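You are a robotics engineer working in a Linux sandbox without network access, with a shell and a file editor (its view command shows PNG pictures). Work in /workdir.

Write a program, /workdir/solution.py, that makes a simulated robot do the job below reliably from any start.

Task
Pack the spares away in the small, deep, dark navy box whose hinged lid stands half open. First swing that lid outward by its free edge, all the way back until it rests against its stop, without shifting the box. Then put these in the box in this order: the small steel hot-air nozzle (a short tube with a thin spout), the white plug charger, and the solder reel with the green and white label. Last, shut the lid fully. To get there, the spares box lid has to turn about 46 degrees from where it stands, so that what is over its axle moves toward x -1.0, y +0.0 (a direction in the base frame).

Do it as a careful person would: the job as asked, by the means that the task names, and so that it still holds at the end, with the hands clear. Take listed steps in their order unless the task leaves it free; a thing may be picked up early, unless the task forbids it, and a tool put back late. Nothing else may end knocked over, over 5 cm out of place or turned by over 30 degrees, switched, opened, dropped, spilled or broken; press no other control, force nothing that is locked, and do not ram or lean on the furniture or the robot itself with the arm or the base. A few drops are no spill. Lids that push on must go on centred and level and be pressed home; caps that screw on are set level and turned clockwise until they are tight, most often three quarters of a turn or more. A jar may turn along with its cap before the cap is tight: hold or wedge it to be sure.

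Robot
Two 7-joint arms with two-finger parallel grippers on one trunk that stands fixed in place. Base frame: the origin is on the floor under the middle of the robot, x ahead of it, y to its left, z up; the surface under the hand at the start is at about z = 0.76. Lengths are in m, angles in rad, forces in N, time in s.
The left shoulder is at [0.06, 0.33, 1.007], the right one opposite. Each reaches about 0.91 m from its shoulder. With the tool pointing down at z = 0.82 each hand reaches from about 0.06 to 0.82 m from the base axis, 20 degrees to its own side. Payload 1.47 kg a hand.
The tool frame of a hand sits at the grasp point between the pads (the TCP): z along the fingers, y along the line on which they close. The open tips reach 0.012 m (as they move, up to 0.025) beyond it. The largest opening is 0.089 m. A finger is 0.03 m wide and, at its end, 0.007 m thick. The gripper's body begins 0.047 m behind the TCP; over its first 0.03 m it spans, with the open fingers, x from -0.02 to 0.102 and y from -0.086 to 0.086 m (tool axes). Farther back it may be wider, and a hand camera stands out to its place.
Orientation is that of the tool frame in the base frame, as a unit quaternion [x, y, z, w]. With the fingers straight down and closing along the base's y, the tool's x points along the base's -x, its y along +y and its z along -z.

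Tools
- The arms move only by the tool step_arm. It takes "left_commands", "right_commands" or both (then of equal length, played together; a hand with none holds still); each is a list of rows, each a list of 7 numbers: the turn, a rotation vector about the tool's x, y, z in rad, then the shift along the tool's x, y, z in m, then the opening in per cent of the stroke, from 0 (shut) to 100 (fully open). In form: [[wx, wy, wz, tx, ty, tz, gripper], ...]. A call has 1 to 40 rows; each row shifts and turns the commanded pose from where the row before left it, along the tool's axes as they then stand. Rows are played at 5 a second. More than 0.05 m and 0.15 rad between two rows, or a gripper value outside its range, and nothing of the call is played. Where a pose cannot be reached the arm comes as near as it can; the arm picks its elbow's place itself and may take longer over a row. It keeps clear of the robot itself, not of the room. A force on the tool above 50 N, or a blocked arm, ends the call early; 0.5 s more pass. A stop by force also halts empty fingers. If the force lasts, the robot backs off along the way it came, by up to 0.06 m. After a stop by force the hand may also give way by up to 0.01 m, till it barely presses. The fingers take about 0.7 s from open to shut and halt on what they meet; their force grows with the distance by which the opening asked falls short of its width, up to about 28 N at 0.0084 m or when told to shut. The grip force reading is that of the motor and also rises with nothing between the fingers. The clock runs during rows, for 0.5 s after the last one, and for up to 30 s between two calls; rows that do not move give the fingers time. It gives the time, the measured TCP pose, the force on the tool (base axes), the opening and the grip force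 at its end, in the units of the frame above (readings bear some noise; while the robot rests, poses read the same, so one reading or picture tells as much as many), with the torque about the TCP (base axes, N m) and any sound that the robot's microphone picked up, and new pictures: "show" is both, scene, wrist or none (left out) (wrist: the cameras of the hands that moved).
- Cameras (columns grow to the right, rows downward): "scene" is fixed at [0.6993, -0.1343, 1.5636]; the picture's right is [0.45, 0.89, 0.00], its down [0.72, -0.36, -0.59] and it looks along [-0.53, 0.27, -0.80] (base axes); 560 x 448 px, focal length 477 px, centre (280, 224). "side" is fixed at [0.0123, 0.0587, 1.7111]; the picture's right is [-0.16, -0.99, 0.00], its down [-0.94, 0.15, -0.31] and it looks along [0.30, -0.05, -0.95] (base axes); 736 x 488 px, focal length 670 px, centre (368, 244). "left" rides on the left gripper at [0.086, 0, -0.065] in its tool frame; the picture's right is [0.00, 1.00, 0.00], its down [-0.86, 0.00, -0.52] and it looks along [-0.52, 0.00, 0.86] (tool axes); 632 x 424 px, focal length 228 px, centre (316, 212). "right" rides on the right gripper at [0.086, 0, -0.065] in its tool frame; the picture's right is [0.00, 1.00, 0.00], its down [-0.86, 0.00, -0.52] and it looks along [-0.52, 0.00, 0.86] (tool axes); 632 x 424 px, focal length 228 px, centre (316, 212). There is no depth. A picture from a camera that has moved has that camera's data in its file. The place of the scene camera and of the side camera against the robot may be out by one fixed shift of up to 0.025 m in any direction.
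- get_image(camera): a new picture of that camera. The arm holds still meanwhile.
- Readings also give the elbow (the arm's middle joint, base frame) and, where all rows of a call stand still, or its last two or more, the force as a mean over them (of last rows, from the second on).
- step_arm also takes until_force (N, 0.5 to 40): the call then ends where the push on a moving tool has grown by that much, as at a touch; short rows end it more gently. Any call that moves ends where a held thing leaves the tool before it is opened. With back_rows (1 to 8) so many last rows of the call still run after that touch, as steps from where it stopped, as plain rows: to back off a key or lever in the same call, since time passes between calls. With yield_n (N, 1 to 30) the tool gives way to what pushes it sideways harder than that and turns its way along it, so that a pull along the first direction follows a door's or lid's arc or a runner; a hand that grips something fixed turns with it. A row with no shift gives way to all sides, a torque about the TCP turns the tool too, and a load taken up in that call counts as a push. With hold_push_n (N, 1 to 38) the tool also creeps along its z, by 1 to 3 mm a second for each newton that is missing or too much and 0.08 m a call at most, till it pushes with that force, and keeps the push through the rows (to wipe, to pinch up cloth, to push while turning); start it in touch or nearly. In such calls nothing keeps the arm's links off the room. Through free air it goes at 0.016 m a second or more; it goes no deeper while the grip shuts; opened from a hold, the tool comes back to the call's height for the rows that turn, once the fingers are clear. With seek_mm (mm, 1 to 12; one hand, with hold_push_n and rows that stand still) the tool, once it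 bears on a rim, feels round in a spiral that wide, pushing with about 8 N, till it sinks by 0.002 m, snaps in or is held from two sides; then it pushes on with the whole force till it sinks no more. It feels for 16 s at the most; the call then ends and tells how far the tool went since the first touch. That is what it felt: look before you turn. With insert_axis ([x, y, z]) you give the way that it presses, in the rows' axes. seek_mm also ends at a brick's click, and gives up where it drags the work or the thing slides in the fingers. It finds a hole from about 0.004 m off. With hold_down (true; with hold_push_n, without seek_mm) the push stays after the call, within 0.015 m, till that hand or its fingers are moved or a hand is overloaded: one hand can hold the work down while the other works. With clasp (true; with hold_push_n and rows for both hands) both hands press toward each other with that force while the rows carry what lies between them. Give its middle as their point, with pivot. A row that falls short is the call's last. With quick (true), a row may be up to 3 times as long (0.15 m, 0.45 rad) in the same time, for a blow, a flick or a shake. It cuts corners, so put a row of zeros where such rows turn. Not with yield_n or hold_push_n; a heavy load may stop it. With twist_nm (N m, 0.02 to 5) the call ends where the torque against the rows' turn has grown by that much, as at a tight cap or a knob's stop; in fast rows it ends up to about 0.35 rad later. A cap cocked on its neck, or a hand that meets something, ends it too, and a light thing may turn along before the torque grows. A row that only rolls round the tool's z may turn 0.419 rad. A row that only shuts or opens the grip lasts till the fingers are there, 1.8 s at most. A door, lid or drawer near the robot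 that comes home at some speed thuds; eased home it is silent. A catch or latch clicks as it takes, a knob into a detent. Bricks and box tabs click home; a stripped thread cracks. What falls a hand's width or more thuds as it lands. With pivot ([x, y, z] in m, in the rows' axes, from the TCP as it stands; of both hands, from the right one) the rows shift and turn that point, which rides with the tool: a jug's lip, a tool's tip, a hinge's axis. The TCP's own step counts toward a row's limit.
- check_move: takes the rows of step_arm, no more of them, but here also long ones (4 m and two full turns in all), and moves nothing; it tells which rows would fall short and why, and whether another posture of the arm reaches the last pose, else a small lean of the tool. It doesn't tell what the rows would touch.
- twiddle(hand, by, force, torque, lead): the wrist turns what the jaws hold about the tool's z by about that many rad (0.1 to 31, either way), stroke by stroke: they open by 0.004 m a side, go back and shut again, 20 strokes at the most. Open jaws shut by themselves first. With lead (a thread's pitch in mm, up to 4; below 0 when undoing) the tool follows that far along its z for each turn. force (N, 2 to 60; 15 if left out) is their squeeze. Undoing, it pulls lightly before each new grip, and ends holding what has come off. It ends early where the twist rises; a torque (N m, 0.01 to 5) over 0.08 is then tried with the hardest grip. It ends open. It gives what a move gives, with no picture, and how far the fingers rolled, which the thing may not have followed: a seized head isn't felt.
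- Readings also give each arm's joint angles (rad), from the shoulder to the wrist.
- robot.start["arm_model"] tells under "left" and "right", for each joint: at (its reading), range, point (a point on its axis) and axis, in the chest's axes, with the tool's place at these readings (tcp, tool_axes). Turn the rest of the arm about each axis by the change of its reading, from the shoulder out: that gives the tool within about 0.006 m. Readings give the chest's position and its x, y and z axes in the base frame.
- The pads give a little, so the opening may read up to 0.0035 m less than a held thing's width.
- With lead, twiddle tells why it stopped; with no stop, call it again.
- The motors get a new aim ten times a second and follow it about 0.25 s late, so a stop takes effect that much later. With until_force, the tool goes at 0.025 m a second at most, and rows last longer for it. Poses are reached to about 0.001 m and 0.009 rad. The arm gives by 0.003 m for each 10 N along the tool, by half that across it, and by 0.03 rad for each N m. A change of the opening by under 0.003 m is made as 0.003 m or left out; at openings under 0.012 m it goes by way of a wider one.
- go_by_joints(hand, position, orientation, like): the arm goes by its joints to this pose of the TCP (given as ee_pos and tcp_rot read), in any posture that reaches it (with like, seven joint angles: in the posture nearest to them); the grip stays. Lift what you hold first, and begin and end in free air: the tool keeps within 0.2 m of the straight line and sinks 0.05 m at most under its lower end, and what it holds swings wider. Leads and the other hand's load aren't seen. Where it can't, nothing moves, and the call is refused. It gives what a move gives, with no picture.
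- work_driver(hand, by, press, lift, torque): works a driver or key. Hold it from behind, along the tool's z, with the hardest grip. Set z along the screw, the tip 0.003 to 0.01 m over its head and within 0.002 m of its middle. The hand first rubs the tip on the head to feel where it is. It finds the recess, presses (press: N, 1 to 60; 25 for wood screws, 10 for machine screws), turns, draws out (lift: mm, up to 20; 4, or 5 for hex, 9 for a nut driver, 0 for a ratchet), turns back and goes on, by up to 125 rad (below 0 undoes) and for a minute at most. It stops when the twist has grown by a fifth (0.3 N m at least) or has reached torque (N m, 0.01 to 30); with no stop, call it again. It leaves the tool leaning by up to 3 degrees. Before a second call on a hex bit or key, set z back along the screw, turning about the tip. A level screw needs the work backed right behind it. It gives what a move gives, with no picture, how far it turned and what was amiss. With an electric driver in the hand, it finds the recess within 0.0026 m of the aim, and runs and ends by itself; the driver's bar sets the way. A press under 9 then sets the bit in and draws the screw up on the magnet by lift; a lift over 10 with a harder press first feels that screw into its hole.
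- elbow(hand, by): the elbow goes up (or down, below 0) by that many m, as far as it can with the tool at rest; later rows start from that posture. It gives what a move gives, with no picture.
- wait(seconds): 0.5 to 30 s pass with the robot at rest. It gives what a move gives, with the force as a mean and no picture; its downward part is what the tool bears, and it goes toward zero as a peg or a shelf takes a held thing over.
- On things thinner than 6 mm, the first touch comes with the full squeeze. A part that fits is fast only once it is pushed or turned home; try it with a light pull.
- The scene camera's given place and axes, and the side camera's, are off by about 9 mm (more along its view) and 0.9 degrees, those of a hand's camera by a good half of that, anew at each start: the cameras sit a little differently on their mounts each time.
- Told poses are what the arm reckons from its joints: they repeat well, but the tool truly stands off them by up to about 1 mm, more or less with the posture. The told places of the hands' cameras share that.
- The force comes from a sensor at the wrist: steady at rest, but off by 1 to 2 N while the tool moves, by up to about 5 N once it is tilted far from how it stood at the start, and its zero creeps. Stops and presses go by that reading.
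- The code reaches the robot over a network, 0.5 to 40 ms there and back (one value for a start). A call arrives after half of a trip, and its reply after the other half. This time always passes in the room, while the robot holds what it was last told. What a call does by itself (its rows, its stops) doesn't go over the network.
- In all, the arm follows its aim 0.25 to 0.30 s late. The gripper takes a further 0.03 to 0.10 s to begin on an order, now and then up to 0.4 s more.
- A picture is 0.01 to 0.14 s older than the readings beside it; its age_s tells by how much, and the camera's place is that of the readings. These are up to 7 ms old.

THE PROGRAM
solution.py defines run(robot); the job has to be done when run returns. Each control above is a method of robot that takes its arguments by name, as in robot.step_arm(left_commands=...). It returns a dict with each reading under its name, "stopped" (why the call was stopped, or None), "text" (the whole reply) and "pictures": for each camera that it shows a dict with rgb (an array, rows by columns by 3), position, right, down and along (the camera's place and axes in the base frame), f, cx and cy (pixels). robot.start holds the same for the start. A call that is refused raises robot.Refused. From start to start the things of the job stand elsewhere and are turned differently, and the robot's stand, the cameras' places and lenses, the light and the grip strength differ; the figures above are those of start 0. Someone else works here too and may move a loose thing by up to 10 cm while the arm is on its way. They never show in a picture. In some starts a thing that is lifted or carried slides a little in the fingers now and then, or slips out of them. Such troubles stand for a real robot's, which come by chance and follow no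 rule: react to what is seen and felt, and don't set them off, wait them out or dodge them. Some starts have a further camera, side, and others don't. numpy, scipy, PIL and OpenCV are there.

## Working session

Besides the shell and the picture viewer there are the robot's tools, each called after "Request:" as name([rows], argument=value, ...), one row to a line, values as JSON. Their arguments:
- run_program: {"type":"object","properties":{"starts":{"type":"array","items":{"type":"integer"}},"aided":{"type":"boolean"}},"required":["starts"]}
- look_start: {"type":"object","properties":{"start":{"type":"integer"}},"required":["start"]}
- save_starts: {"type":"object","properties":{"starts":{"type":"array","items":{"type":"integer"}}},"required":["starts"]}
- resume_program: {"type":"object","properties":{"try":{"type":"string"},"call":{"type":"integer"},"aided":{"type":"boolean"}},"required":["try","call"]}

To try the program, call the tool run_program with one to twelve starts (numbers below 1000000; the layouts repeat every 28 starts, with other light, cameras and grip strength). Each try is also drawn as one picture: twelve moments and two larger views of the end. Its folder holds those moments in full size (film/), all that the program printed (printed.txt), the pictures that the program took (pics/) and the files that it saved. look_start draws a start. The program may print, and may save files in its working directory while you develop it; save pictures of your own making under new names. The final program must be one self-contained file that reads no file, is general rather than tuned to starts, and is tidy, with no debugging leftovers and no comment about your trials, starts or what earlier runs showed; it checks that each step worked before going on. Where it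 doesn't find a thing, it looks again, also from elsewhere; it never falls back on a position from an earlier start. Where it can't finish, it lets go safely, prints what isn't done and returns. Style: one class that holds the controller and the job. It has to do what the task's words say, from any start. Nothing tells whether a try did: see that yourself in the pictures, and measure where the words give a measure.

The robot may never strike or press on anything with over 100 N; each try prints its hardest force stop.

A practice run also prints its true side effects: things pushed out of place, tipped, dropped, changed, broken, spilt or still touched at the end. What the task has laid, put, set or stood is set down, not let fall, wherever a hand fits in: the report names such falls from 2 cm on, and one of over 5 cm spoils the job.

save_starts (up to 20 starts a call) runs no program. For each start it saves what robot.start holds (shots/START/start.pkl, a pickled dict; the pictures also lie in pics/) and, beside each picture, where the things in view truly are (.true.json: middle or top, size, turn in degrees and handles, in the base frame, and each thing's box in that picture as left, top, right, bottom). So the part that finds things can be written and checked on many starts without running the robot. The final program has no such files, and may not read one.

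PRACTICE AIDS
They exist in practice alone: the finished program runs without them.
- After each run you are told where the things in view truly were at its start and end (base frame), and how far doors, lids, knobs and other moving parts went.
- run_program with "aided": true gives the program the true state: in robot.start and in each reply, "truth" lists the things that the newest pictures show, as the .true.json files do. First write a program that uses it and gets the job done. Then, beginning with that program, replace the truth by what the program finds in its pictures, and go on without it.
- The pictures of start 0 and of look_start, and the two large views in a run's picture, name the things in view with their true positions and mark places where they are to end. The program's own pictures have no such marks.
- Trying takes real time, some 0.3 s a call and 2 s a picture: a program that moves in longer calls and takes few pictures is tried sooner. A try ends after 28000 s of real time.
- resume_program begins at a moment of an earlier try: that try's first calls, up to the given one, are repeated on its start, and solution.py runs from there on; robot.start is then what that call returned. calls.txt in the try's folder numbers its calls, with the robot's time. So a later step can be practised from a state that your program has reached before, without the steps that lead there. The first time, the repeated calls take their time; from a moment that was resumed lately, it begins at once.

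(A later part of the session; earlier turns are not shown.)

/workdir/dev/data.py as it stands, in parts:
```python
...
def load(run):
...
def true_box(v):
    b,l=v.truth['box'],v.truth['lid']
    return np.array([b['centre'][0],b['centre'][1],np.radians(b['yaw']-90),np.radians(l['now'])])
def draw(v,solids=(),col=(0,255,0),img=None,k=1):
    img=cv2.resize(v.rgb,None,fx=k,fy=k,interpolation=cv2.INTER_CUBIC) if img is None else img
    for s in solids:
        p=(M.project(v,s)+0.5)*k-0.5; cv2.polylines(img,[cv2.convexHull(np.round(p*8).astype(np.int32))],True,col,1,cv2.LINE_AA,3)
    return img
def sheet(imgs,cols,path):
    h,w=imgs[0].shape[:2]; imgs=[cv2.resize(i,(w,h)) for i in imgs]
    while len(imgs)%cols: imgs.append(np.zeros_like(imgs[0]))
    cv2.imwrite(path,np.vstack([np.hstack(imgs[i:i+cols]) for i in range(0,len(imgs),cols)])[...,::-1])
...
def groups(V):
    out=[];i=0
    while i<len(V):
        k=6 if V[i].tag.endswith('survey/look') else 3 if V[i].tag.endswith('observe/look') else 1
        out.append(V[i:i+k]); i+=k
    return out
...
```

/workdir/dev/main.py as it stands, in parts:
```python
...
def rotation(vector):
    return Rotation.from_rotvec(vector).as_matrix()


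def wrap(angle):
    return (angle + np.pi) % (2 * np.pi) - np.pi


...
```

Request:
run_program(starts=[28,29,30,31,32,33,34,35,36,37,38,39], aided=true)

```text
start 28: the program ran to its end; ended at 267 s after 160 calls; force stops 0; side effects: none; picture: runs/019_start28/film.png
truly, at the start (base frame, m): spares box lid middle [0.316, 0.06, 0.877], turned to 53.8 degrees (shut 0.0, open 100.0); spare hot-air nozzle middle [0.286, 0.167, 0.777], turned -42.0 degrees; navy spares box middle [0.339, 0.061, 0.797], turned 93.0 degrees; plug charger middle [0.214, 0.018, 0.772], turned 109.0 degrees; solder reel middle [0.404, -0.162, 0.772], turned 137.0 degrees; soldering station plug middle [0.54, -0.242, 0.91], turned 0.0 degrees; soldering station cord middle [0.521, -0.279, 0.795]; steel pick middle [0.657, -0.26, 0.764], turned -150.0 degrees; tool case lid middle [0.756, -0.103, 0.778], turned to -0.0 degrees (shut 0.0, open 105.0); soldering station middle [0.516, -0.405, 0.802], turned 90.0 degrees; orange keypad flex middle [0.536, 0.158, 0.753], turned 162.0 degrees; black hard rubber block middle [0.64, -0.326, 0.764], turned 102.0 degrees; blue tool case middle [0.755, -0.103, 0.761], turned 79.0 degrees
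truly, at the end (base frame, m): spares box lid middle [0.343, 0.059, 0.838], turned to -0.0 degrees (shut 0.0, open 100.0); spare hot-air nozzle middle [0.362, 0.022, 0.781], turned -87.0 degrees; navy spares box middle [0.342, 0.059, 0.797], turned 92.0 degrees; plug charger middle [0.332, 0.067, 0.776], turned 142.0 degrees; solder reel middle [0.344, 0.059, 0.8], turned -176.0 degrees; soldering station middle [0.516, -0.405, 0.802], turned 90.0 degrees; soldering station plug middle [0.54, -0.242, 0.91], turned 0.0 degrees; brass wool tip cleaner middle [0.5, -0.505, 0.778], turned 90.0 degrees; soldering station cord middle [0.521, -0.279, 0.795]; plywood offcut middle [0.591, -0.548, 0.763], turned 100.0 degrees; soldering iron cord middle [0.567, -0.629, 0.769]
truly, parts that move: spares box lid turns from 0 (shut) to 100 (open) degrees: 53.8 at the start, -0 to 100 on the way, -0 at the end; tool case lid turns from 0 (shut) to 105 (open) degrees: -0 at the start, -0 to -0 on the way, -0 at the end; side cutters arm turns from 0 (shut) to 26 (open) degrees: -0 at the start, -0 to -0 on the way, -0 at the end; iron power switch turns from -12 (shut) to 12 (open) degrees: -12 at the start, -12 to -12 on the way, -12 at the end; iron temperature knob turns from 0 (shut) to 270 (open) degrees: 0 at the start, 0 to 0 on the way, 0 at the end

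start 29: the program ran to its end; ended at 431 s after 242 calls; force stops 0; side effects: none; picture: runs/019_start29/film.png
truly, at the start (base frame, m): spares box lid middle [0.371, 0.04, 0.877], turned to 53.8 degrees (shut 0.0, open 100.0); spare hot-air nozzle middle [0.431, 0.119, 0.777], turned 12.0 degrees; navy spares box middle [0.376, 0.018, 0.797], turned 12.0 degrees; plug charger middle [0.358, 0.126, 0.772], turned -141.0 degrees; solder reel middle [0.342, -0.085, 0.772], turned -112.0 degrees; soldering station plug middle [0.64, -0.242, 0.91], turned 0.0 degrees; opened phone housing middle [0.64, 0.18, 0.753], turned 170.0 degrees; orange keypad flex middle [0.636, 0.159, 0.753], turned 162.0 degrees
truly, at the end (base frame, m): spares box lid middle [0.379, 0.015, 0.838], turned to -0.0 degrees (shut 0.0, open 100.0); spare hot-air nozzle middle [0.346, -0.01, 0.781], turned 57.0 degrees; navy spares box middle [0.378, 0.015, 0.797], turned 13.0 degrees; plug charger middle [0.391, 0.032, 0.776], turned 64.0 degrees; solder reel middle [0.384, 0.021, 0.8], turned -73.0 degrees; soldering station middle [0.616, -0.405, 0.802], turned 90.0 degrees
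truly, parts that move: spares box lid turns from 0 (shut) to 100 (open) degrees: 53.8 at the start, -0 to 100 on the way, -0 at the end; tool case lid turns from 0 (shut) to 105 (open) degrees: -0 at the start, -0 to -0 on the way, -0 at the end; iron power switch turns from -12 (shut) to 12 (open) degrees: -12 at the start, -12 to -12 on the way, -12 at the end
Setback (pack the nozzle): the nozzle slipped out of the fingers
Setback (pack the nozzle): the nozzle is not in the box yet

start 30: the program ran to its end; ended at 376 s after 222 calls; force stops 0; side effects: none; picture: runs/019_start30/film.png
truly, at the start (base frame, m): spares box lid middle [0.437, -0.004, 0.877], turned to 53.8 degrees (shut 0.0, open 100.0); spare hot-air nozzle middle [0.423, 0.221, 0.777], turned 100.0 degrees; navy spares box middle [0.425, -0.023, 0.797], turned -32.0 degrees; plug charger middle [0.419, 0.132, 0.772], turned 116.0 degrees; solder reel middle [0.253, -0.06, 0.772], turned 41.0 degrees; soldering station plug middle [0.59, -0.242, 0.91], turned 0.0 degrees; soldering station cord middle [0.571, -0.279, 0.795]; soldering station middle [0.566, -0.405, 0.802], turned 90.0 degrees
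truly, at the end (base frame, m): spares box lid middle [0.433, -0.013, 0.838], turned to -0.0 degrees (shut 0.0, open 100.0); spare hot-air nozzle middle [0.392, -0.005, 0.781], turned 87.0 degrees; navy spares box middle [0.433, -0.013, 0.797], turned -31.0 degrees; plug charger middle [0.43, -0.016, 0.776], turned -157.0 degrees; solder reel middle [0.433, -0.014, 0.8], turned 57.0 degrees; soldering station middle [0.566, -0.405, 0.802], turned 90.0 degrees; soldering station cord middle [0.571, -0.279, 0.795]
truly, parts that move: spares box lid turns from 0 (shut) to 100 (open) degrees: 53.8 at the start, -0 to 100 on the way, -0 at the end; tool case lid turns from 0 (shut) to 105 (open) degrees: -0 at the start, -0 to -0 on the way, -0 at the end; side cutters arm turns from 0 (shut) to 26 (open) degrees: -0 at the start, -0 to -0 on the way, -0 at the end; iron power switch turns from -12 (shut) to 12 (open) degrees: -12 at the start, -12 to -12 on the way, -12 at the end; iron temperature knob turns from 0 (shut) to 270 (open) degrees: 0 at the start, 0 to 0 on the way, 0 at the end
Setback (open the lid): the lid is not at its stop
Setback (pack the nozzle): the nozzle seemed to have moved

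start 31: the program ran to its end; ended at 260 s after 147 calls; force stops 0; side effects: none; picture: runs/019_start31/film.png
truly, at the start (base frame, m): spares box lid middle [0.481, -0.033, 0.877], turned to 53.8 degrees (shut 0.0, open 100.0); spare hot-air nozzle middle [0.58, -0.002, 0.777], turned -79.0 degrees; navy spares box middle [0.459, -0.039, 0.797], turned -74.0 degrees; plug charger middle [0.42, 0.067, 0.772], turned -180.0 degrees; solder reel middle [0.348, -0.168, 0.772], turned -166.0 degrees; soldering station plug middle [0.64, -0.292, 0.91], turned 0.0 degrees; orange keypad flex middle [0.636, 0.109, 0.753], turned 162.0 degrees; opened phone housing middle [0.64, 0.13, 0.753], turned 170.0 degrees
truly, at the end (base frame, m): spares box lid middle [0.462, -0.036, 0.838], turned to -0.0 degrees (shut 0.0, open 100.0); spare hot-air nozzle middle [0.421, -0.02, 0.781], turned 108.0 degrees; navy spares box middle [0.463, -0.036, 0.797], turned -74.0 degrees; plug charger middle [0.456, -0.035, 0.776], turned 157.0 degrees; solder reel middle [0.461, -0.038, 0.8], turned -150.0 degrees; soldering station plug middle [0.64, -0.292, 0.91], turned 0.0 degrees; soldering station middle [0.616, -0.455, 0.802], turned 90.0 degrees
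truly, parts that move: spares box lid turns from 0 (shut) to 100 (open) degrees: 53.8 at the start, -0 to 100 on the way, -0 at the end; tool case lid turns from 0 (shut) to 105 (open) degrees: -0 at the start, -0 to -0 on the way, -0 at the end; iron power switch turns from -12 (shut) to 12 (open) degrees: -12 at the start, -12 to -12 on the way, -12 at the end

start 32: the program ran to its end; ended at 865 s after 448 calls; force stops 0; side effects: nozzle spare on the floor; picture: runs/019_start32/film.png
truly, at the start (base frame, m): spares box lid middle [0.503, 0.142, 0.877], turned to 53.8 degrees (shut 0.0, open 100.0); spare hot-air nozzle middle [0.351, 0.245, 0.777], turned 138.0 degrees; navy spares box middle [0.525, 0.135, 0.797], turned 72.0 degrees; plug charger middle [0.424, 0.192, 0.772], turned 80.0 degrees; solder reel middle [0.384, -0.08, 0.772], turned 92.0 degrees; soldering station cord middle [0.621, -0.279, 0.795]; opened phone housing middle [0.64, 0.18, 0.753], turned 170.0 degrees
truly, at the end (base frame, m): spares box lid middle [0.465, 0.153, 0.884], turned to 100.0 degrees (shut 0.0, open 100.0); spare hot-air nozzle middle [0.391, 1.338, 0.017], turned 127.0 degrees; navy spares box middle [0.524, 0.134, 0.797], turned 73.0 degrees; plug charger middle [0.424, 0.192, 0.772], turned 79.0 degrees; solder reel middle [0.384, -0.08, 0.772], turned 92.0 degrees; soldering station middle [0.616, -0.405, 0.802], turned 90.0 degrees
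truly, parts that move: spares box lid turns from 0 (shut) to 100 (open) degrees: 53.8 at the start, 53.8 to 100 on the way, 100 at the end; tool case lid turns from 0 (shut) to 105 (open) degrees: -0 at the start, -0 to -0 on the way, -0 at the end; iron power switch turns from -12 (shut) to 12 (open) degrees: -12 at the start, -12 to -12 on the way, -12 at the end
Setback (pack the nozzle): the nozzle slipped out of the fingers
Setback (pack the nozzle): the nozzle seemed to have moved
Setback (pack the nozzle): the nozzle is not in the box yet
Setback (pack the nozzle): the right hand did not get there (stopped in row 9 (right hand): the force on the tool changed by as much as was asked; the commanded
Setback (pack the nozzle): the box seemed to have moved
Setback (pack the nozzle): the nozzle is not to be seen
NOT DONE: pack the nozzle, pack the charger, pack the reel, shut the lid

start 33: the program ran to its end; ended at 289 s after 171 calls; force stops 0; side effects: none; picture: runs/019_start33/film.png
truly, at the start (base frame, m): spares box lid middle [0.347, -0.02, 0.877], turned to 53.8 degrees (shut 0.0, open 100.0); spare hot-air nozzle middle [0.447, 0.081, 0.777], turned -115.0 degrees; navy spares box middle [0.339, 0.001, 0.797], turned -160.0 degrees; plug charger middle [0.328, 0.217, 0.772], turned 134.0 degrees; solder reel middle [0.501, -0.104, 0.772], turned 76.0 degrees; soldering station plug middle [0.59, -0.242, 0.91], turned 0.0 degrees; orange keypad flex middle [0.586, 0.159, 0.753], turned 162.0 degrees; opened phone housing middle [0.59, 0.18, 0.753], turned 170.0 degrees; soldering station cord middle [0.571, -0.279, 0.795]
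truly, at the end (base frame, m): spares box lid middle [0.34, 0.001, 0.838], turned to -0.0 degrees (shut 0.0, open 100.0); spare hot-air nozzle middle [0.298, 0.004, 0.781], turned -110.0 degrees; navy spares box middle [0.34, 0.001, 0.797], turned -160.0 degrees; plug charger middle [0.351, -0.005, 0.776], turned -31.0 degrees; solder reel middle [0.341, 0.002, 0.8], turned 163.0 degrees; soldering station middle [0.566, -0.405, 0.802], turned 90.0 degrees; soldering station plug middle [0.59, -0.242, 0.91], turned 0.0 degrees; brass wool tip cleaner middle [0.55, -0.505, 0.778], turned 90.0 degrees; soldering station cord middle [0.571, -0.279, 0.795]
truly, parts that move: spares box lid turns from 0 (shut) to 100 (open) degrees: 53.8 at the start, -0 to 100 on the way, -0 at the end; tool case lid turns from 0 (shut) to 105 (open) degrees: -0 at the start, -0 to -0 on the way, -0 at the end; iron power switch turns from -12 (shut) to 12 (open) degrees: -12 at the start, -12 to -12 on the way, -12 at the end; side cutters arm turns from 0 (shut) to 26 (open) degrees: -0 at the start, -0 to -0 on the way, -0 at the end; iron temperature knob turns from 0 (shut) to 270 (open) degrees: 0 at the start, 0 to 0 on the way, 0 at the end
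Setback (pack the reel): the reel seemed to have moved

start 34: the program ran to its end; ended at 281 s after 171 calls; force stops 0; side effects: none; picture: runs/019_start34/film.png
truly, at the start (base frame, m): spares box lid middle [0.384, -0.086, 0.877], turned to 53.8 degrees (shut 0.0, open 100.0); spare hot-air nozzle middle [0.28, 0.175, 0.777], turned 45.0 degrees; navy spares box middle [0.406, -0.083, 0.797], turned 98.0 degrees; plug charger middle [0.502, 0.167, 0.772], turned 157.0 degrees; solder reel middle [0.293, -0.015, 0.772], turned 141.0 degrees; soldering station plug middle [0.59, -0.242, 0.91], turned 0.0 degrees; orange keypad flex middle [0.586, 0.158, 0.753], turned 162.0 degrees; opened phone housing middle [0.59, 0.18, 0.753], turned 170.0 degrees; soldering station cord middle [0.571, -0.279, 0.795]
truly, at the end (base frame, m): spares box lid middle [0.409, -0.083, 0.838], turned to -0.0 degrees (shut 0.0, open 100.0); spare hot-air nozzle middle [0.432, -0.116, 0.781], turned 9.0 degrees; navy spares box middle [0.408, -0.083, 0.797], turned 99.0 degrees; plug charger middle [0.4, -0.074, 0.776], turned 150.0 degrees; solder reel middle [0.412, -0.081, 0.8], turned 93.0 degrees; soldering station middle [0.566, -0.405, 0.802], turned 90.0 degrees; soldering station plug middle [0.59, -0.242, 0.91], turned 0.0 degrees; brass wool tip cleaner middle [0.55, -0.505, 0.778], turned 90.0 degrees; iron power switch middle [0.625, -0.369, 0.812], turned to -12.0 degrees (shut -12.0, open 12.0); iron temperature knob middle [0.628, -0.429, 0.792], turned to 0.0 degrees (shut 0.0, open 270.0)
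truly, parts that move: spares box lid turns from 0 (shut) to 100 (open) degrees: 53.8 at the start, -0 to 100 on the way, -0 at the end; iron power switch turns from -12 (shut) to 12 (open) degrees: -12 at the start, -12 to -12 on the way, -12 at the end; iron temperature knob turns from 0 (shut) to 270 (open) degrees: 0 at the start, 0 to 0 on the way, 0 at the end; tool case lid turns from 0 (shut) to 105 (open) degrees: -0 at the start, -0 to -0 on the way, -0 at the end; side cutters arm turns from 0 (shut) to 26 (open) degrees: -0 at the start, -0 to -0 on the way, -0 at the end
Setback (pack the charger): the charger seemed to have moved

start 35: the program ran to its end; ended at 248 s after 148 calls; force stops 0; side effects: none; picture: runs/019_start35/film.png
truly, at the start (base frame, m): spares box lid middle [0.387, 0.048, 0.877], turned to 53.8 degrees (shut 0.0, open 100.0); spare hot-air nozzle middle [0.402, 0.222, 0.777], turned 21.0 degrees; navy spares box middle [0.37, 0.033, 0.797], turned -48.0 degrees; plug charger middle [0.501, -0.049, 0.772], turned 69.0 degrees; solder reel middle [0.263, -0.121, 0.772], turned -60.0 degrees; soldering station plug middle [0.59, -0.242, 0.91], turned 0.0 degrees; soldering station cord middle [0.571, -0.279, 0.795]
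truly, at the end (base frame, m): spares box lid middle [0.372, 0.03, 0.838], turned to -0.0 degrees (shut 0.0, open 100.0); spare hot-air nozzle middle [0.386, -0.008, 0.781], turned -12.0 degrees; navy spares box middle [0.373, 0.031, 0.797], turned -47.0 degrees; plug charger middle [0.374, 0.044, 0.776], turned 83.0 degrees; solder reel middle [0.374, 0.034, 0.8], turned -33.0 degrees; soldering station middle [0.566, -0.405, 0.802], turned 90.0 degrees; soldering station plug middle [0.59, -0.242, 0.91], turned 0.0 degrees; soldering station cord middle [0.571, -0.279, 0.795]
truly, parts that move: spares box lid turns from 0 (shut) to 100 (open) degrees: 53.8 at the start, -0 to 100 on the way, -0 at the end; tool case lid turns from 0 (shut) to 105 (open) degrees: -0 at the start, -0 to -0 on the way, -0 at the end; iron power switch turns from -12 (shut) to 12 (open) degrees: -12 at the start, -12 to -12 on the way, -12 at the end; side cutters arm turns from 0 (shut) to 26 (open) degrees: -0 at the start, -0 to -0 on the way, -0 at the end; iron temperature knob turns from 0 (shut) to 270 (open) degrees: 0 at the start, 0 to 0 on the way, 0 at the end

start 36: the program ran to its end; ended at 260 s after 148 calls; force stops 0; side effects: none; picture: runs/019_start36/film.png
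truly, at the start (base frame, m): spares box lid middle [0.372, 0.015, 0.877], turned to 53.8 degrees (shut 0.0, open 100.0); spare hot-air nozzle middle [0.393, 0.134, 0.777], turned 32.0 degrees; navy spares box middle [0.356, -0.001, 0.797], turned -44.0 degrees; plug charger middle [0.496, 0.125, 0.772], turned -156.0 degrees; solder reel middle [0.433, -0.213, 0.772], turned -101.0 degrees; soldering station plug middle [0.59, -0.292, 0.91], turned 0.0 degrees
truly, at the end (base frame, m): spares box lid middle [0.357, -0.001, 0.838], turned to -0.0 degrees (shut 0.0, open 100.0); spare hot-air nozzle middle [0.373, -0.039, 0.781], turned 154.0 degrees; navy spares box middle [0.357, -0.001, 0.797], turned -44.0 degrees; plug charger middle [0.358, 0.011, 0.776], turned 86.0 degrees; solder reel middle [0.356, 0.001, 0.8], turned -71.0 degrees; soldering station plug middle [0.59, -0.292, 0.91], turned 0.0 degrees; soldering station middle [0.566, -0.455, 0.802], turned 90.0 degrees; brass wool tip cleaner middle [0.55, -0.555, 0.778], turned 90.0 degrees; soldering station cord middle [0.571, -0.329, 0.795]
truly, parts that move: spares box lid turns from 0 (shut) to 100 (open) degrees: 53.8 at the start, -0 to 100 on the way, -0 at the end; tool case lid turns from 0 (shut) to 105 (open) degrees: -0 at the start, -0 to -0 on the way, -0 at the end; iron power switch turns from -12 (shut) to 12 (open) degrees: -12 at the start, -12 to -12 on the way, -12 at the end; iron temperature knob turns from 0 (shut) to 270 (open) degrees: 0 at the start, 0 to 0 on the way, 0 at the end; side cutters arm turns from 0 (shut) to 26 (open) degrees: -0 at the start, -0 to -0 on the way, -0 at the end

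start 37: the program ran to its end; ended at 387 s after 220 calls; force stops 0; side effects: none; picture: runs/019_start37/film.png
truly, at the start (base frame, m): spares box lid middle [0.4, -0.04, 0.877], turned to 53.8 degrees (shut 0.0, open 100.0); spare hot-air nozzle middle [0.251, -0.073, 0.777], turned -165.0 degrees; navy spares box middle [0.398, -0.018, 0.797], turned -174.0 degrees; plug charger middle [0.287, 0.208, 0.772], turned 140.0 degrees; solder reel middle [0.459, -0.115, 0.772], turned 9.0 degrees; soldering station plug middle [0.54, -0.242, 0.91], turned 0.0 degrees; soldering station cord middle [0.521, -0.279, 0.795]; orange keypad flex middle [0.536, 0.159, 0.753], turned 162.0 degrees; opened phone housing middle [0.54, 0.18, 0.753], turned 170.0 degrees; soldering station middle [0.516, -0.405, 0.802], turned 90.0 degrees
truly, at the end (base frame, m): spares box lid middle [0.415, -0.01, 0.838], turned to -0.0 degrees (shut 0.0, open 100.0); spare hot-air nozzle middle [0.449, 0.011, 0.781], turned -163.0 degrees; navy spares box middle [0.415, -0.01, 0.797], turned -176.0 degrees; plug charger middle [0.401, -0.027, 0.776], turned -127.0 degrees; solder reel middle [0.406, -0.021, 0.8], turned -150.0 degrees; soldering station middle [0.516, -0.405, 0.802], turned 90.0 degrees; soldering station plug middle [0.54, -0.242, 0.91], turned 0.0 degrees; brass wool tip cleaner middle [0.5, -0.505, 0.778], turned 90.0 degrees; soldering station cord middle [0.521, -0.279, 0.795]; soldering iron cord middle [0.567, -0.629, 0.769]
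truly, parts that move: spares box lid turns from 0 (shut) to 100 (open) degrees: 53.8 at the start, -0 to 100 on the way, -0 at the end; tool case lid turns from 0 (shut) to 105 (open) degrees: -0 at the start, -0 to -0 on the way, -0 at the end; iron power switch turns from -12 (shut) to 12 (open) degrees: -12 at the start, -12 to -12 on the way, -12 at the end; side cutters arm turns from 0 (shut) to 26 (open) degrees: -0 at the start, -0 to -0 on the way, -0 at the end
Setback (pack the nozzle): the right hand did not get there (stopped in row 7 (right hand): the force on the tool changed by as much as was asked; the commanded
Setback (pack the nozzle): the right hand did not get there (stopped in row 34 (right hand): the force on the tool changed by as much as was asked; the commande
Setback (pack the nozzle): the right hand did not get there (stopped in row 33 (right hand): the force on the tool changed by as much as was asked; the commande
Setback (pack the charger): the charger seemed to have moved

start 38: the program ran to its end; ended at 296 s after 171 calls; force stops 0; side effects: none; picture: runs/019_start38/film.png
truly, at the start (base frame, m): spares box lid middle [0.376, -0.051, 0.877], turned to 53.8 degrees (shut 0.0, open 100.0); spare hot-air nozzle middle [0.242, 0.233, 0.777], turned 8.0 degrees; navy spares box middle [0.381, -0.029, 0.797], turned 167.0 degrees; plug charger middle [0.508, 0.211, 0.772], turned -48.0 degrees; solder reel middle [0.373, -0.181, 0.772], turned 170.0 degrees; soldering station plug middle [0.59, -0.242, 0.91], turned 0.0 degrees; soldering station cord middle [0.571, -0.279, 0.795]; soldering station middle [0.566, -0.405, 0.802], turned 90.0 degrees
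truly, at the end (base frame, m): spares box lid middle [0.382, -0.028, 0.838], turned to -0.0 degrees (shut 0.0, open 100.0); spare hot-air nozzle middle [0.347, -0.003, 0.781], turned -19.0 degrees; navy spares box middle [0.382, -0.028, 0.797], turned 167.0 degrees; plug charger middle [0.389, -0.038, 0.776], turned -63.0 degrees; solder reel middle [0.383, -0.029, 0.8], turned -23.0 degrees; soldering station middle [0.566, -0.405, 0.802], turned 90.0 degrees; soldering station plug middle [0.59, -0.242, 0.91], turned 0.0 degrees; brass wool tip cleaner middle [0.55, -0.505, 0.778], turned 90.0 degrees; iron power switch middle [0.626, -0.369, 0.812], turned to -12.0 degrees (shut -12.0, open 12.0); iron temperature knob middle [0.628, -0.429, 0.792], turned to 0.0 degrees (shut 0.0, open 270.0); soldering station cord middle [0.571, -0.279, 0.795]
truly, parts that move: spares box lid turns from 0 (shut) to 100 (open) degrees: 53.8 at the start, -0 to 100 on the way, -0 at the end; iron power switch turns from -12 (shut) to 12 (open) degrees: -12 at the start, -12 to -12 on the way, -12 at the end; iron temperature knob turns from 0 (shut) to 270 (open) degrees: 0 at the start, 0 to 0 on the way, 0 at the end; tool case lid turns from 0 (shut) to 105 (open) degrees: -0 at the start, -0 to -0 on the way, -0 at the end; side cutters arm turns from 0 (shut) to 26 (open) degrees: -0 at the start, -0 to -0 on the way, -0 at the end
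Setback (pack the charger): the charger seemed to have moved

start 39: the program ran to its end; ended at 312 s after 191 calls; force stops 0; side effects: none; picture: runs/019_start39/film.png
truly, at the start (base frame, m): spares box lid middle [0.275, -0.083, 0.877], turned to 53.8 degrees (shut 0.0, open 100.0); spare hot-air nozzle middle [0.472, 0.158, 0.777], turned 28.0 degrees; navy spares box middle [0.296, -0.074, 0.797], turned 113.0 degrees; plug charger middle [0.316, 0.06, 0.772], turned 172.0 degrees; solder reel middle [0.414, -0.157, 0.772], turned 104.0 degrees; soldering station plug middle [0.59, -0.292, 0.91], turned 0.0 degrees; orange keypad flex middle [0.586, 0.108, 0.753], turned 162.0 degrees; opened phone housing middle [0.59, 0.13, 0.753], turned 170.0 degrees; soldering station cord middle [0.571, -0.329, 0.795]
truly, at the end (base frame, m): spares box lid middle [0.29, -0.076, 0.838], turned to -0.0 degrees (shut 0.0, open 100.0); spare hot-air nozzle middle [0.318, -0.103, 0.781], turned 23.0 degrees; navy spares box middle [0.289, -0.077, 0.797], turned 114.0 degrees; plug charger middle [0.275, -0.071, 0.776], turned 164.0 degrees; solder reel middle [0.291, -0.074, 0.8], turned 128.0 degrees; soldering station plug middle [0.59, -0.292, 0.91], turned 0.0 degrees; soldering station middle [0.566, -0.455, 0.802], turned 90.0 degrees; brass wool tip cleaner middle [0.55, -0.555, 0.778], turned 90.0 degrees; iron power switch middle [0.625, -0.419, 0.812], turned to -12.0 degrees (shut -12.0, open 12.0); soldering station cord middle [0.571, -0.329, 0.795]; iron temperature knob middle [0.628, -0.479, 0.792], turned to 0.0 degrees (shut 0.0, open 270.0)
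truly, parts that move: spares box lid turns from 0 (shut) to 100 (open) degrees: 53.8 at the start, -0 to 100 on the way, -0 at the end; iron power switch turns from -12 (shut) to 12 (open) degrees: -12 at the start, -12 to -12 on the way, -12 at the end; iron temperature knob turns from 0 (shut) to 270 (open) degrees: 0 at the start, 0 to 0 on the way, 0 at the end; tool case lid turns from 0 (shut) to 105 (open) degrees: -0 at the start, -0 to -0 on the way, -0 at the end; side cutters arm turns from 0 (shut) to 26 (open) degrees: -0 at the start, -0 to -0 on the way, -0 at the end
Setback (open the lid): the lid is not at its stop
```

```bash
cd /workdir; python dev/rep.py 019 | sed 's/stopped in row//g; s/the force on the tool changed by as much as was asked//g; s/ hand did not get there//g; s/pack the //g; s/seemed to have //g' | cut -c5-700
```

```text
start28 charger tilt 16@86 charger tilt 0@95
start29 {47 pack/put_away/carry/rise/move  7 (left hand): the held thing left the tool; the commanded pose is now the measured one} [(nozzle): the nozzle slipped out of the fingers] nozzle tilt 111@51 nozzle tilt 51@117 nozzle tilt 0@125 [(nozzle): the nozzle is not in the box yet] charger tilt 20@171 charger tilt 0@179
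start30 BOX4@47open_lid+stroke BOX4@63open_lid+stroke [(open the lid): the lid is not at its stop] BOX4@79open_lid+stroke nozzle moved 99@93 [(nozzle): the nozzle moved] charger tilt 10@154 charger tilt 0@162
start31 nozzle tilt 10@49 nozzle tilt 0@57 charger tilt 10@76 charger tilt 0@84
start32 {47 pack/put_away/carry/rise/move  6 (left hand): the held thing left the tool; the commanded pose is now the measured one} [(nozzle): the nozzle slipped out of the fingers] nozzle tilt 111@51 [(nozzle): the nozzle moved] nozzle tilt 123@96 nozzle tilt 111@105 [(nozzle): the nozzle is not in the box yet] [(nozzle): the right ( 9 (right hand): the fo] nozzle tilt 61@183 nozzle tilt 90@187 [(nozzle): the box moved] nozzle moved 17@196 nozzle moved 17@199 nozzle moved 16@202 nozzle tilt 60@205 {209 heard: thud} {210 heard: thud,thud} nozzle tilt 0@215 [(nozzle): the nozzle is not to be seen] [(nozzle): the nozzle is not to be seen] [(nozzle): the nozzle is not to be seen] [(nozzle):
start33 reel moved 66@99 [(reel): the reel moved]
start34 charger moved 84@70 [(charger): the charger moved] reel tilt 10@131 reel tilt 0@139
start35 
start36 
start37 [(nozzle): the right ( 7 (right hand): the fo] nozzle tilt 7@54 nozzle moved 14@57 nozzle moved 14@60 [(nozzle): the right ( 34 (right hand): the f] nozzle tilt 23@68 nozzle moved 16@71 nozzle tilt 18@71 nozzle moved 15@74 [(nozzle): the right ( 33 (right hand): the f] nozzle tilt 23@82 BOX4@82set_down nozzle moved 17@85 nozzle moved 16@88 nozzle tilt 0@100 BOX16@100set_down charger moved 88@114 [(charger): the charger moved] reel tilt 20@175 reel tilt 0@183
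start38 charger moved 62@71 [(charger): the charger moved]
start39 BOX3@62open_lid+stroke [(open the lid): the lid is not at its stop] BOX4@78open_lid+stroke charger tilt 6@124 charger tilt 0@132
```

```bash
cd /workdir/dev; cat > t_lid.py <<'E'
from data import *
import glob
for p in sys.argv[1:]:
 for d in sorted(glob.glob('/workdir/runs/'+p+'*')):
    start,calls=pickle.load(open(d+'/calls.pkl','rb')); V=load(d); o=[]
    for g in groups(V):
        v=g[-1]
        if len(g)==6 and v.n<25 or 'open_lid/observe' in v.tag:
            b=calls[v.n][2]['snap']['box']; t=true_box(v); e=(b-t)[:2]@M.rotation(t[2]*M.UP)[:2,:2]*1e3
            o.append('%.1f/%.1f u%.1f v%.1f h%.1f'%(np.degrees(b[3]),np.degrees(t[3]),*e,np.degrees(M.wrap(b[2]-t[2]))))
    print(d.split('start')[1],' | '.join(o))
E
python t_lid.py 019
```

```text
28 53.7/53.8 u1.4 v0.8 h-0.8 | 100.3/99.9 u1.5 v-0.4 h0.2
29 53.8/53.8 u0.6 v0.2 h-0.1 | 99.8/100.0 u0.5 v0.3 h0.2
30 53.3/53.8 u-1.1 v0.4 h0.2 | 98.4/99.9 u-0.4 v0.8 h0.0 | 98.5/100.0 u-0.4 v0.7 h0.3 | 98.5/100.0 u-0.7 v0.8 h-0.4 | 98.6/100.0 u-0.8 v0.7 h-0.3
31 53.8/53.8 u0.4 v-0.2 h-0.3 | 100.0/99.9 u-0.0 v-0.3 h-0.3
32 53.7/53.8 u-1.3 v0.4 h0.5 | 100.2/100.0 u-1.5 v0.0 h0.7
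33 53.6/53.8 u0.3 v-0.3 h-0.5 | 100.3/100.0 u0.3 v-0.2 h-0.5
34 53.9/53.8 u1.2 v0.4 h0.3 | 99.9/99.9 u1.6 v0.8 h0.2
35 54.3/53.8 u0.8 v-0.3 h0.2 | 100.6/100.0 u-0.6 v-0.4 h0.3
36 53.9/53.8 u0.3 v0.9 h-0.0 | 99.8/100.0 u0.4 v0.4 h0.2
37 54.0/53.8 u-0.4 v0.2 h0.3 | 101.4/99.9 u-0.1 v-1.0 h0.1
38 53.8/53.8 u0.7 v0.1 h-0.4 | 100.1/100.0 u0.4 v-0.2 h-0.5
39 53.6/53.8 u1.4 v1.6 h-0.1 | 98.4/100.0 u-1.2 v1.1 h0.2 | 98.4/100.0 u-1.2 v1.4 h0.7 | 98.4/100.0 u-1.5 v1.3 h0.8 | 98.5/100.0 u-0.4 v1.5 h0.8
```

```bash
cd /workdir; python - <<'E'
import pickle,numpy as np,sys
sys.path.insert(0,'dev')
from scipy.spatial.transform import Rotation as R
start,calls=pickle.load(open('runs/019_start37/calls.pkl','rb'))
for l in open('runs/019_start37/trace.txt').read().split('\n'):
    if not l or l[0]=='#': continue
    i=int(l.split()[0]); n,kw,o=calls[i-1]; tag=l.split()[2]
    if not 42<=i<=68 and not 79<=i<=82 and not 92<=i<=100: continue
    if n=='wait': st=o; continue
    if n=='get_image':
        t=[t for t in o['truth'] if 'nozzle' in t['name']]
        if t and i not in(57,60):
            ax=R.from_quat(st['right_tcp_rot']).as_matrix(); print(i,'nozzle in tool',np.round(1e3*(np.array(t[0]['centre'])-st['right_ee_pos'])@ax,1),t[0]['tilt'])
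    elif 'observe' not in tag: print(i,tag[-24:],o['right_ee_pos'],o['right_finger_gap'],o['right_wrist_force'],R.from_quat(o['right_tcp_rot']).as_euler('ZYX',degrees=True).round(),'S'*bool(o['stopped']))
E
```

```text
43 nozzle in tool [ 6.6 -0.4 70.3] 0
44 pack/pick/move [0.2457, -0.0772, 0.8063] 0.0299 [-0.1, 0.0, -0.1] [  30.    0. -180.] 
45 pack/pick/set_jaws [0.2457, -0.0773, 0.8062] 0.0059 [0.0, -0.4, 0.4] [  30.    0. -180.] 
46 put_away/carry/rise/move [0.2459, -0.0779, 0.9011] 0.0059 [0.0, -0.4, 0.0] [  30.    0. -180.] 
47 pack/put_away/carry/move [0.4306, 0.0033, 0.9002] 0.0059 [0.2, 0.4, 0.1] [  6.  -0. 180.] 
49 nozzle in tool [ 6.7 -0.1 29.3] 0
50 k/put_away/set_down/move [0.4304, 0.0028, 0.8799] 0.0059 [-0.2, -0.7, 0.1] [  6.  -0. 180.] S
54 nozzle in tool [ 7.1  0.3 28.4] 7
61 pack/put_away/carry/move [0.3653, -0.0053, 1.0294] 0.0059 [-0.2, -0.4, -0.3] [-174.    0. -180.] 
63 nozzle in tool [ 7.7  0.1 28.9] 6
64 k/put_away/set_down/move [0.3666, -0.0044, 0.8772] 0.0055 [-0.2, -0.4, 0.0] [-174.    0.  180.] S
68 nozzle in tool [ 8.6  0.6 27.1] 23
82 nozzle in tool [10.   0.3 31.7] 23
92 k/put_away/set_down/move [0.4264, 0.0044, 0.8337] 0.0059 [-0.3, -0.2, 0.4] [  17.   -0. -180.] 
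93 pack/put_away/set_down [0.4266, 0.0051, 0.8146] 0.0055 [-0.1, -0.5, 0.2] [  17.   -0. -180.] S
94 pack/put_away/set_down [0.427, 0.0048, 0.8142] 0.0055 [-0.6, -0.2, 0.1] [  17.   -0. -180.] S
95 t_away/set_down/set_jaws [0.4269, 0.0049, 0.8141] 0.0121 [-0.4, 0.0, 0.4] [  17.   -0. -180.] 
96 k/put_away/set_down/move [0.427, 0.0049, 0.882] 0.0121 [0.1, 0.2, 0.3] [  17.   -0. -180.] 
97 _away/set_down/rise/move [0.4269, 0.0051, 1.0299] 0.0121 [0.1, -0.7, -0.1] [  17.   -0. -180.] 
100 nozzle in tool [-12.2 -54.1 248.2] 0
```

```bash
cd /workdir/dev; python - <<'E'
from data import *
V={v.n:v for v in load('019_start37')}; print(sorted(V)[:24])
sheet([draw(V[n],V[n].in_the_way[:0])[100:340,196:436] for n in sorted(V) if 40<n<95 and ('put_away' in V[n].tag or n in(54,68))],5,'o.png')
E
```

```text
[4, 7, 10, 14, 17, 20, 24, 30, 33, 36, 40, 43, 49, 54, 57, 60, 63, 68, 71, 74, 77, 82, 85, 88]
```

View /workdir/dev/o.png

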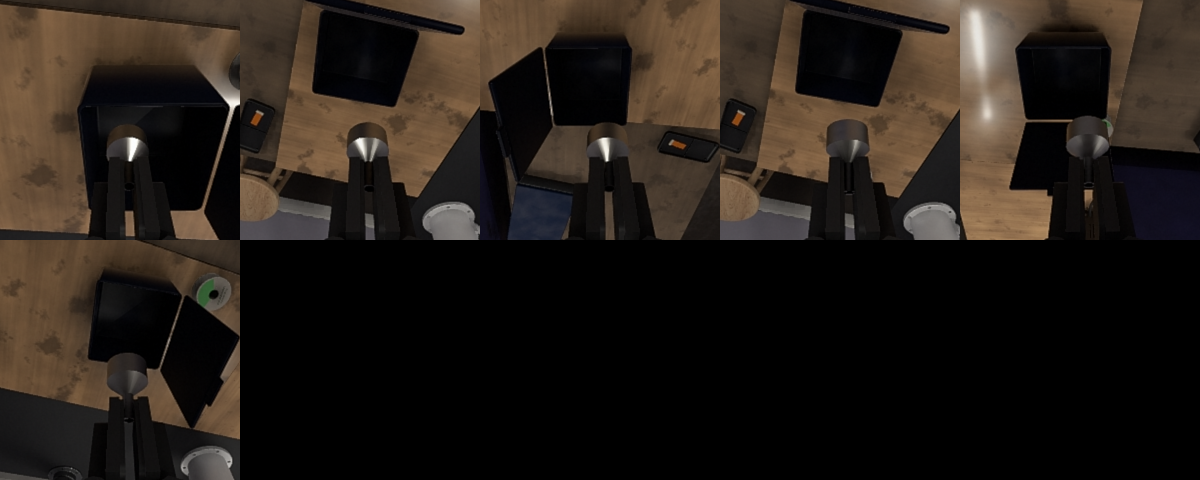

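```bash
cd /workdir
python - <<'E'
import pickle,numpy as np,sys
from scipy.spatial.transform import Rotation as R
start,calls=pickle.load(open('runs/019_start32/calls.pkl','rb')); last=None
for l in open('runs/019_start32/trace.txt').read().split('\n'):
    if not l: continue
    if l[0]=='#': print(l[20:70]); continue
    i=int(l.split()[0]); n,kw,o=calls[i-1]; tag=l.split()[2]
    if i>215: break
    if i<45 or n=='wait': continue
    if n=='get_image':
        t=[t for t in o['truth'] if 'nozzle' in t['name']]
        if t and (t[0]['centre'],t[0]['tilt'])!=last: last=(t[0]['centre'],t[0]['tilt']); print(i,'   true',*last)
    elif tag.endswith(('pick/set_jaws','set_down/set_jaws')) or o['stopped']:
        h=[k for k in kw if k.endswith('_commands')][0].split('_')[0]; s=o['snap']['spares']['nozzle']
        print(i,tag[-20:],h[0],o[h+'_ee_pos'],o[h+'_finger_gap'],R.from_quat(o[h+'_tcp_rot']).as_euler('ZYX',degrees=True).round()[:2],'S'*bool(o['stopped']),s[0].round(3),round(np.degrees(s[1])),round(float(s[2]),2))
E
```

```text
46 pack/pick/set_jaws l [0.3467, 0.2411, 0.8074] 0.0059 [75. -0.]  [0.348 0.246 0.76 ] 0 1.0
47 away/carry/rise/move l [0.3464, 0.2404, 0.9486] 0.0 [75. -0.] S [0.348 0.246 0.76 ] 0 1.0
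nozzle): the nozzle slipped out of the fingers
51    true [0.49, 0.216, 0.769] 111
nozzle): the nozzle seemed to have moved
92 pack/pick/set_jaws l [0.4928, 0.2295, 0.7937] 0.0235 [115.  20.]  [0.493 0.22  0.76 ] 295 0.74
96    true [0.342, 0.311, 0.877] 123
98 ck/put_away/set_down l [0.3484, 0.2661, 0.7945] 0.0232 [90. 30.] S [0.493 0.22  0.76 ] 295 0.74
99 ck/put_away/set_down l [0.3487, 0.2658, 0.7922] 0.0232 [90. 30.] S [0.493 0.22  0.76 ] 295 0.74
100 ay/set_down/set_jaws l [0.3486, 0.2658, 0.7922] 0.028 [90. 30.]  [0.493 0.22  0.76 ] 295 0.74
105    true [0.341, 0.251, 0.769] 111
nozzle): the nozzle is not in the box yet
120 pack/pick/move r [0.3456, 0.249, 0.7868] 0.0465 [144.  20.] S [0.354 0.242 0.748] 144 0.66
nozzle): the right hand did not get there (stopped
179 pack/pick/set_jaws r [0.3438, 0.2484, 0.7906] 0.0224 [-38. -20.]  [0.35  0.244 0.76 ] 142 0.67
183    true [0.347, 0.187, 0.888] 61
187    true [0.516, 0.143, 1.011] 90
190    true [0.513, 0.127, 1.01] 91
193    true [0.53, 0.13, 1.01] 91
nozzle): the box seemed to have moved
196    true [0.518, 0.142, 1.01] 91
199    true [0.515, 0.125, 1.01] 91
202    true [0.531, 0.128, 1.01] 91
205    true [0.348, 0.111, 1.018] 60
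208 ck/put_away/set_down r [0.3475, 0.2303, 0.7901] 0.0224 [-90.  30.] S [0.35  0.244 0.76 ] 142 0.67
209 ay/set_down/set_jaws r [0.3475, 0.2302, 0.7901] 0.0263 [-90.  30.]  [0.35  0.244 0.76 ] 142 0.67
215    true [0.391, 1.338, 0.017] 0
```

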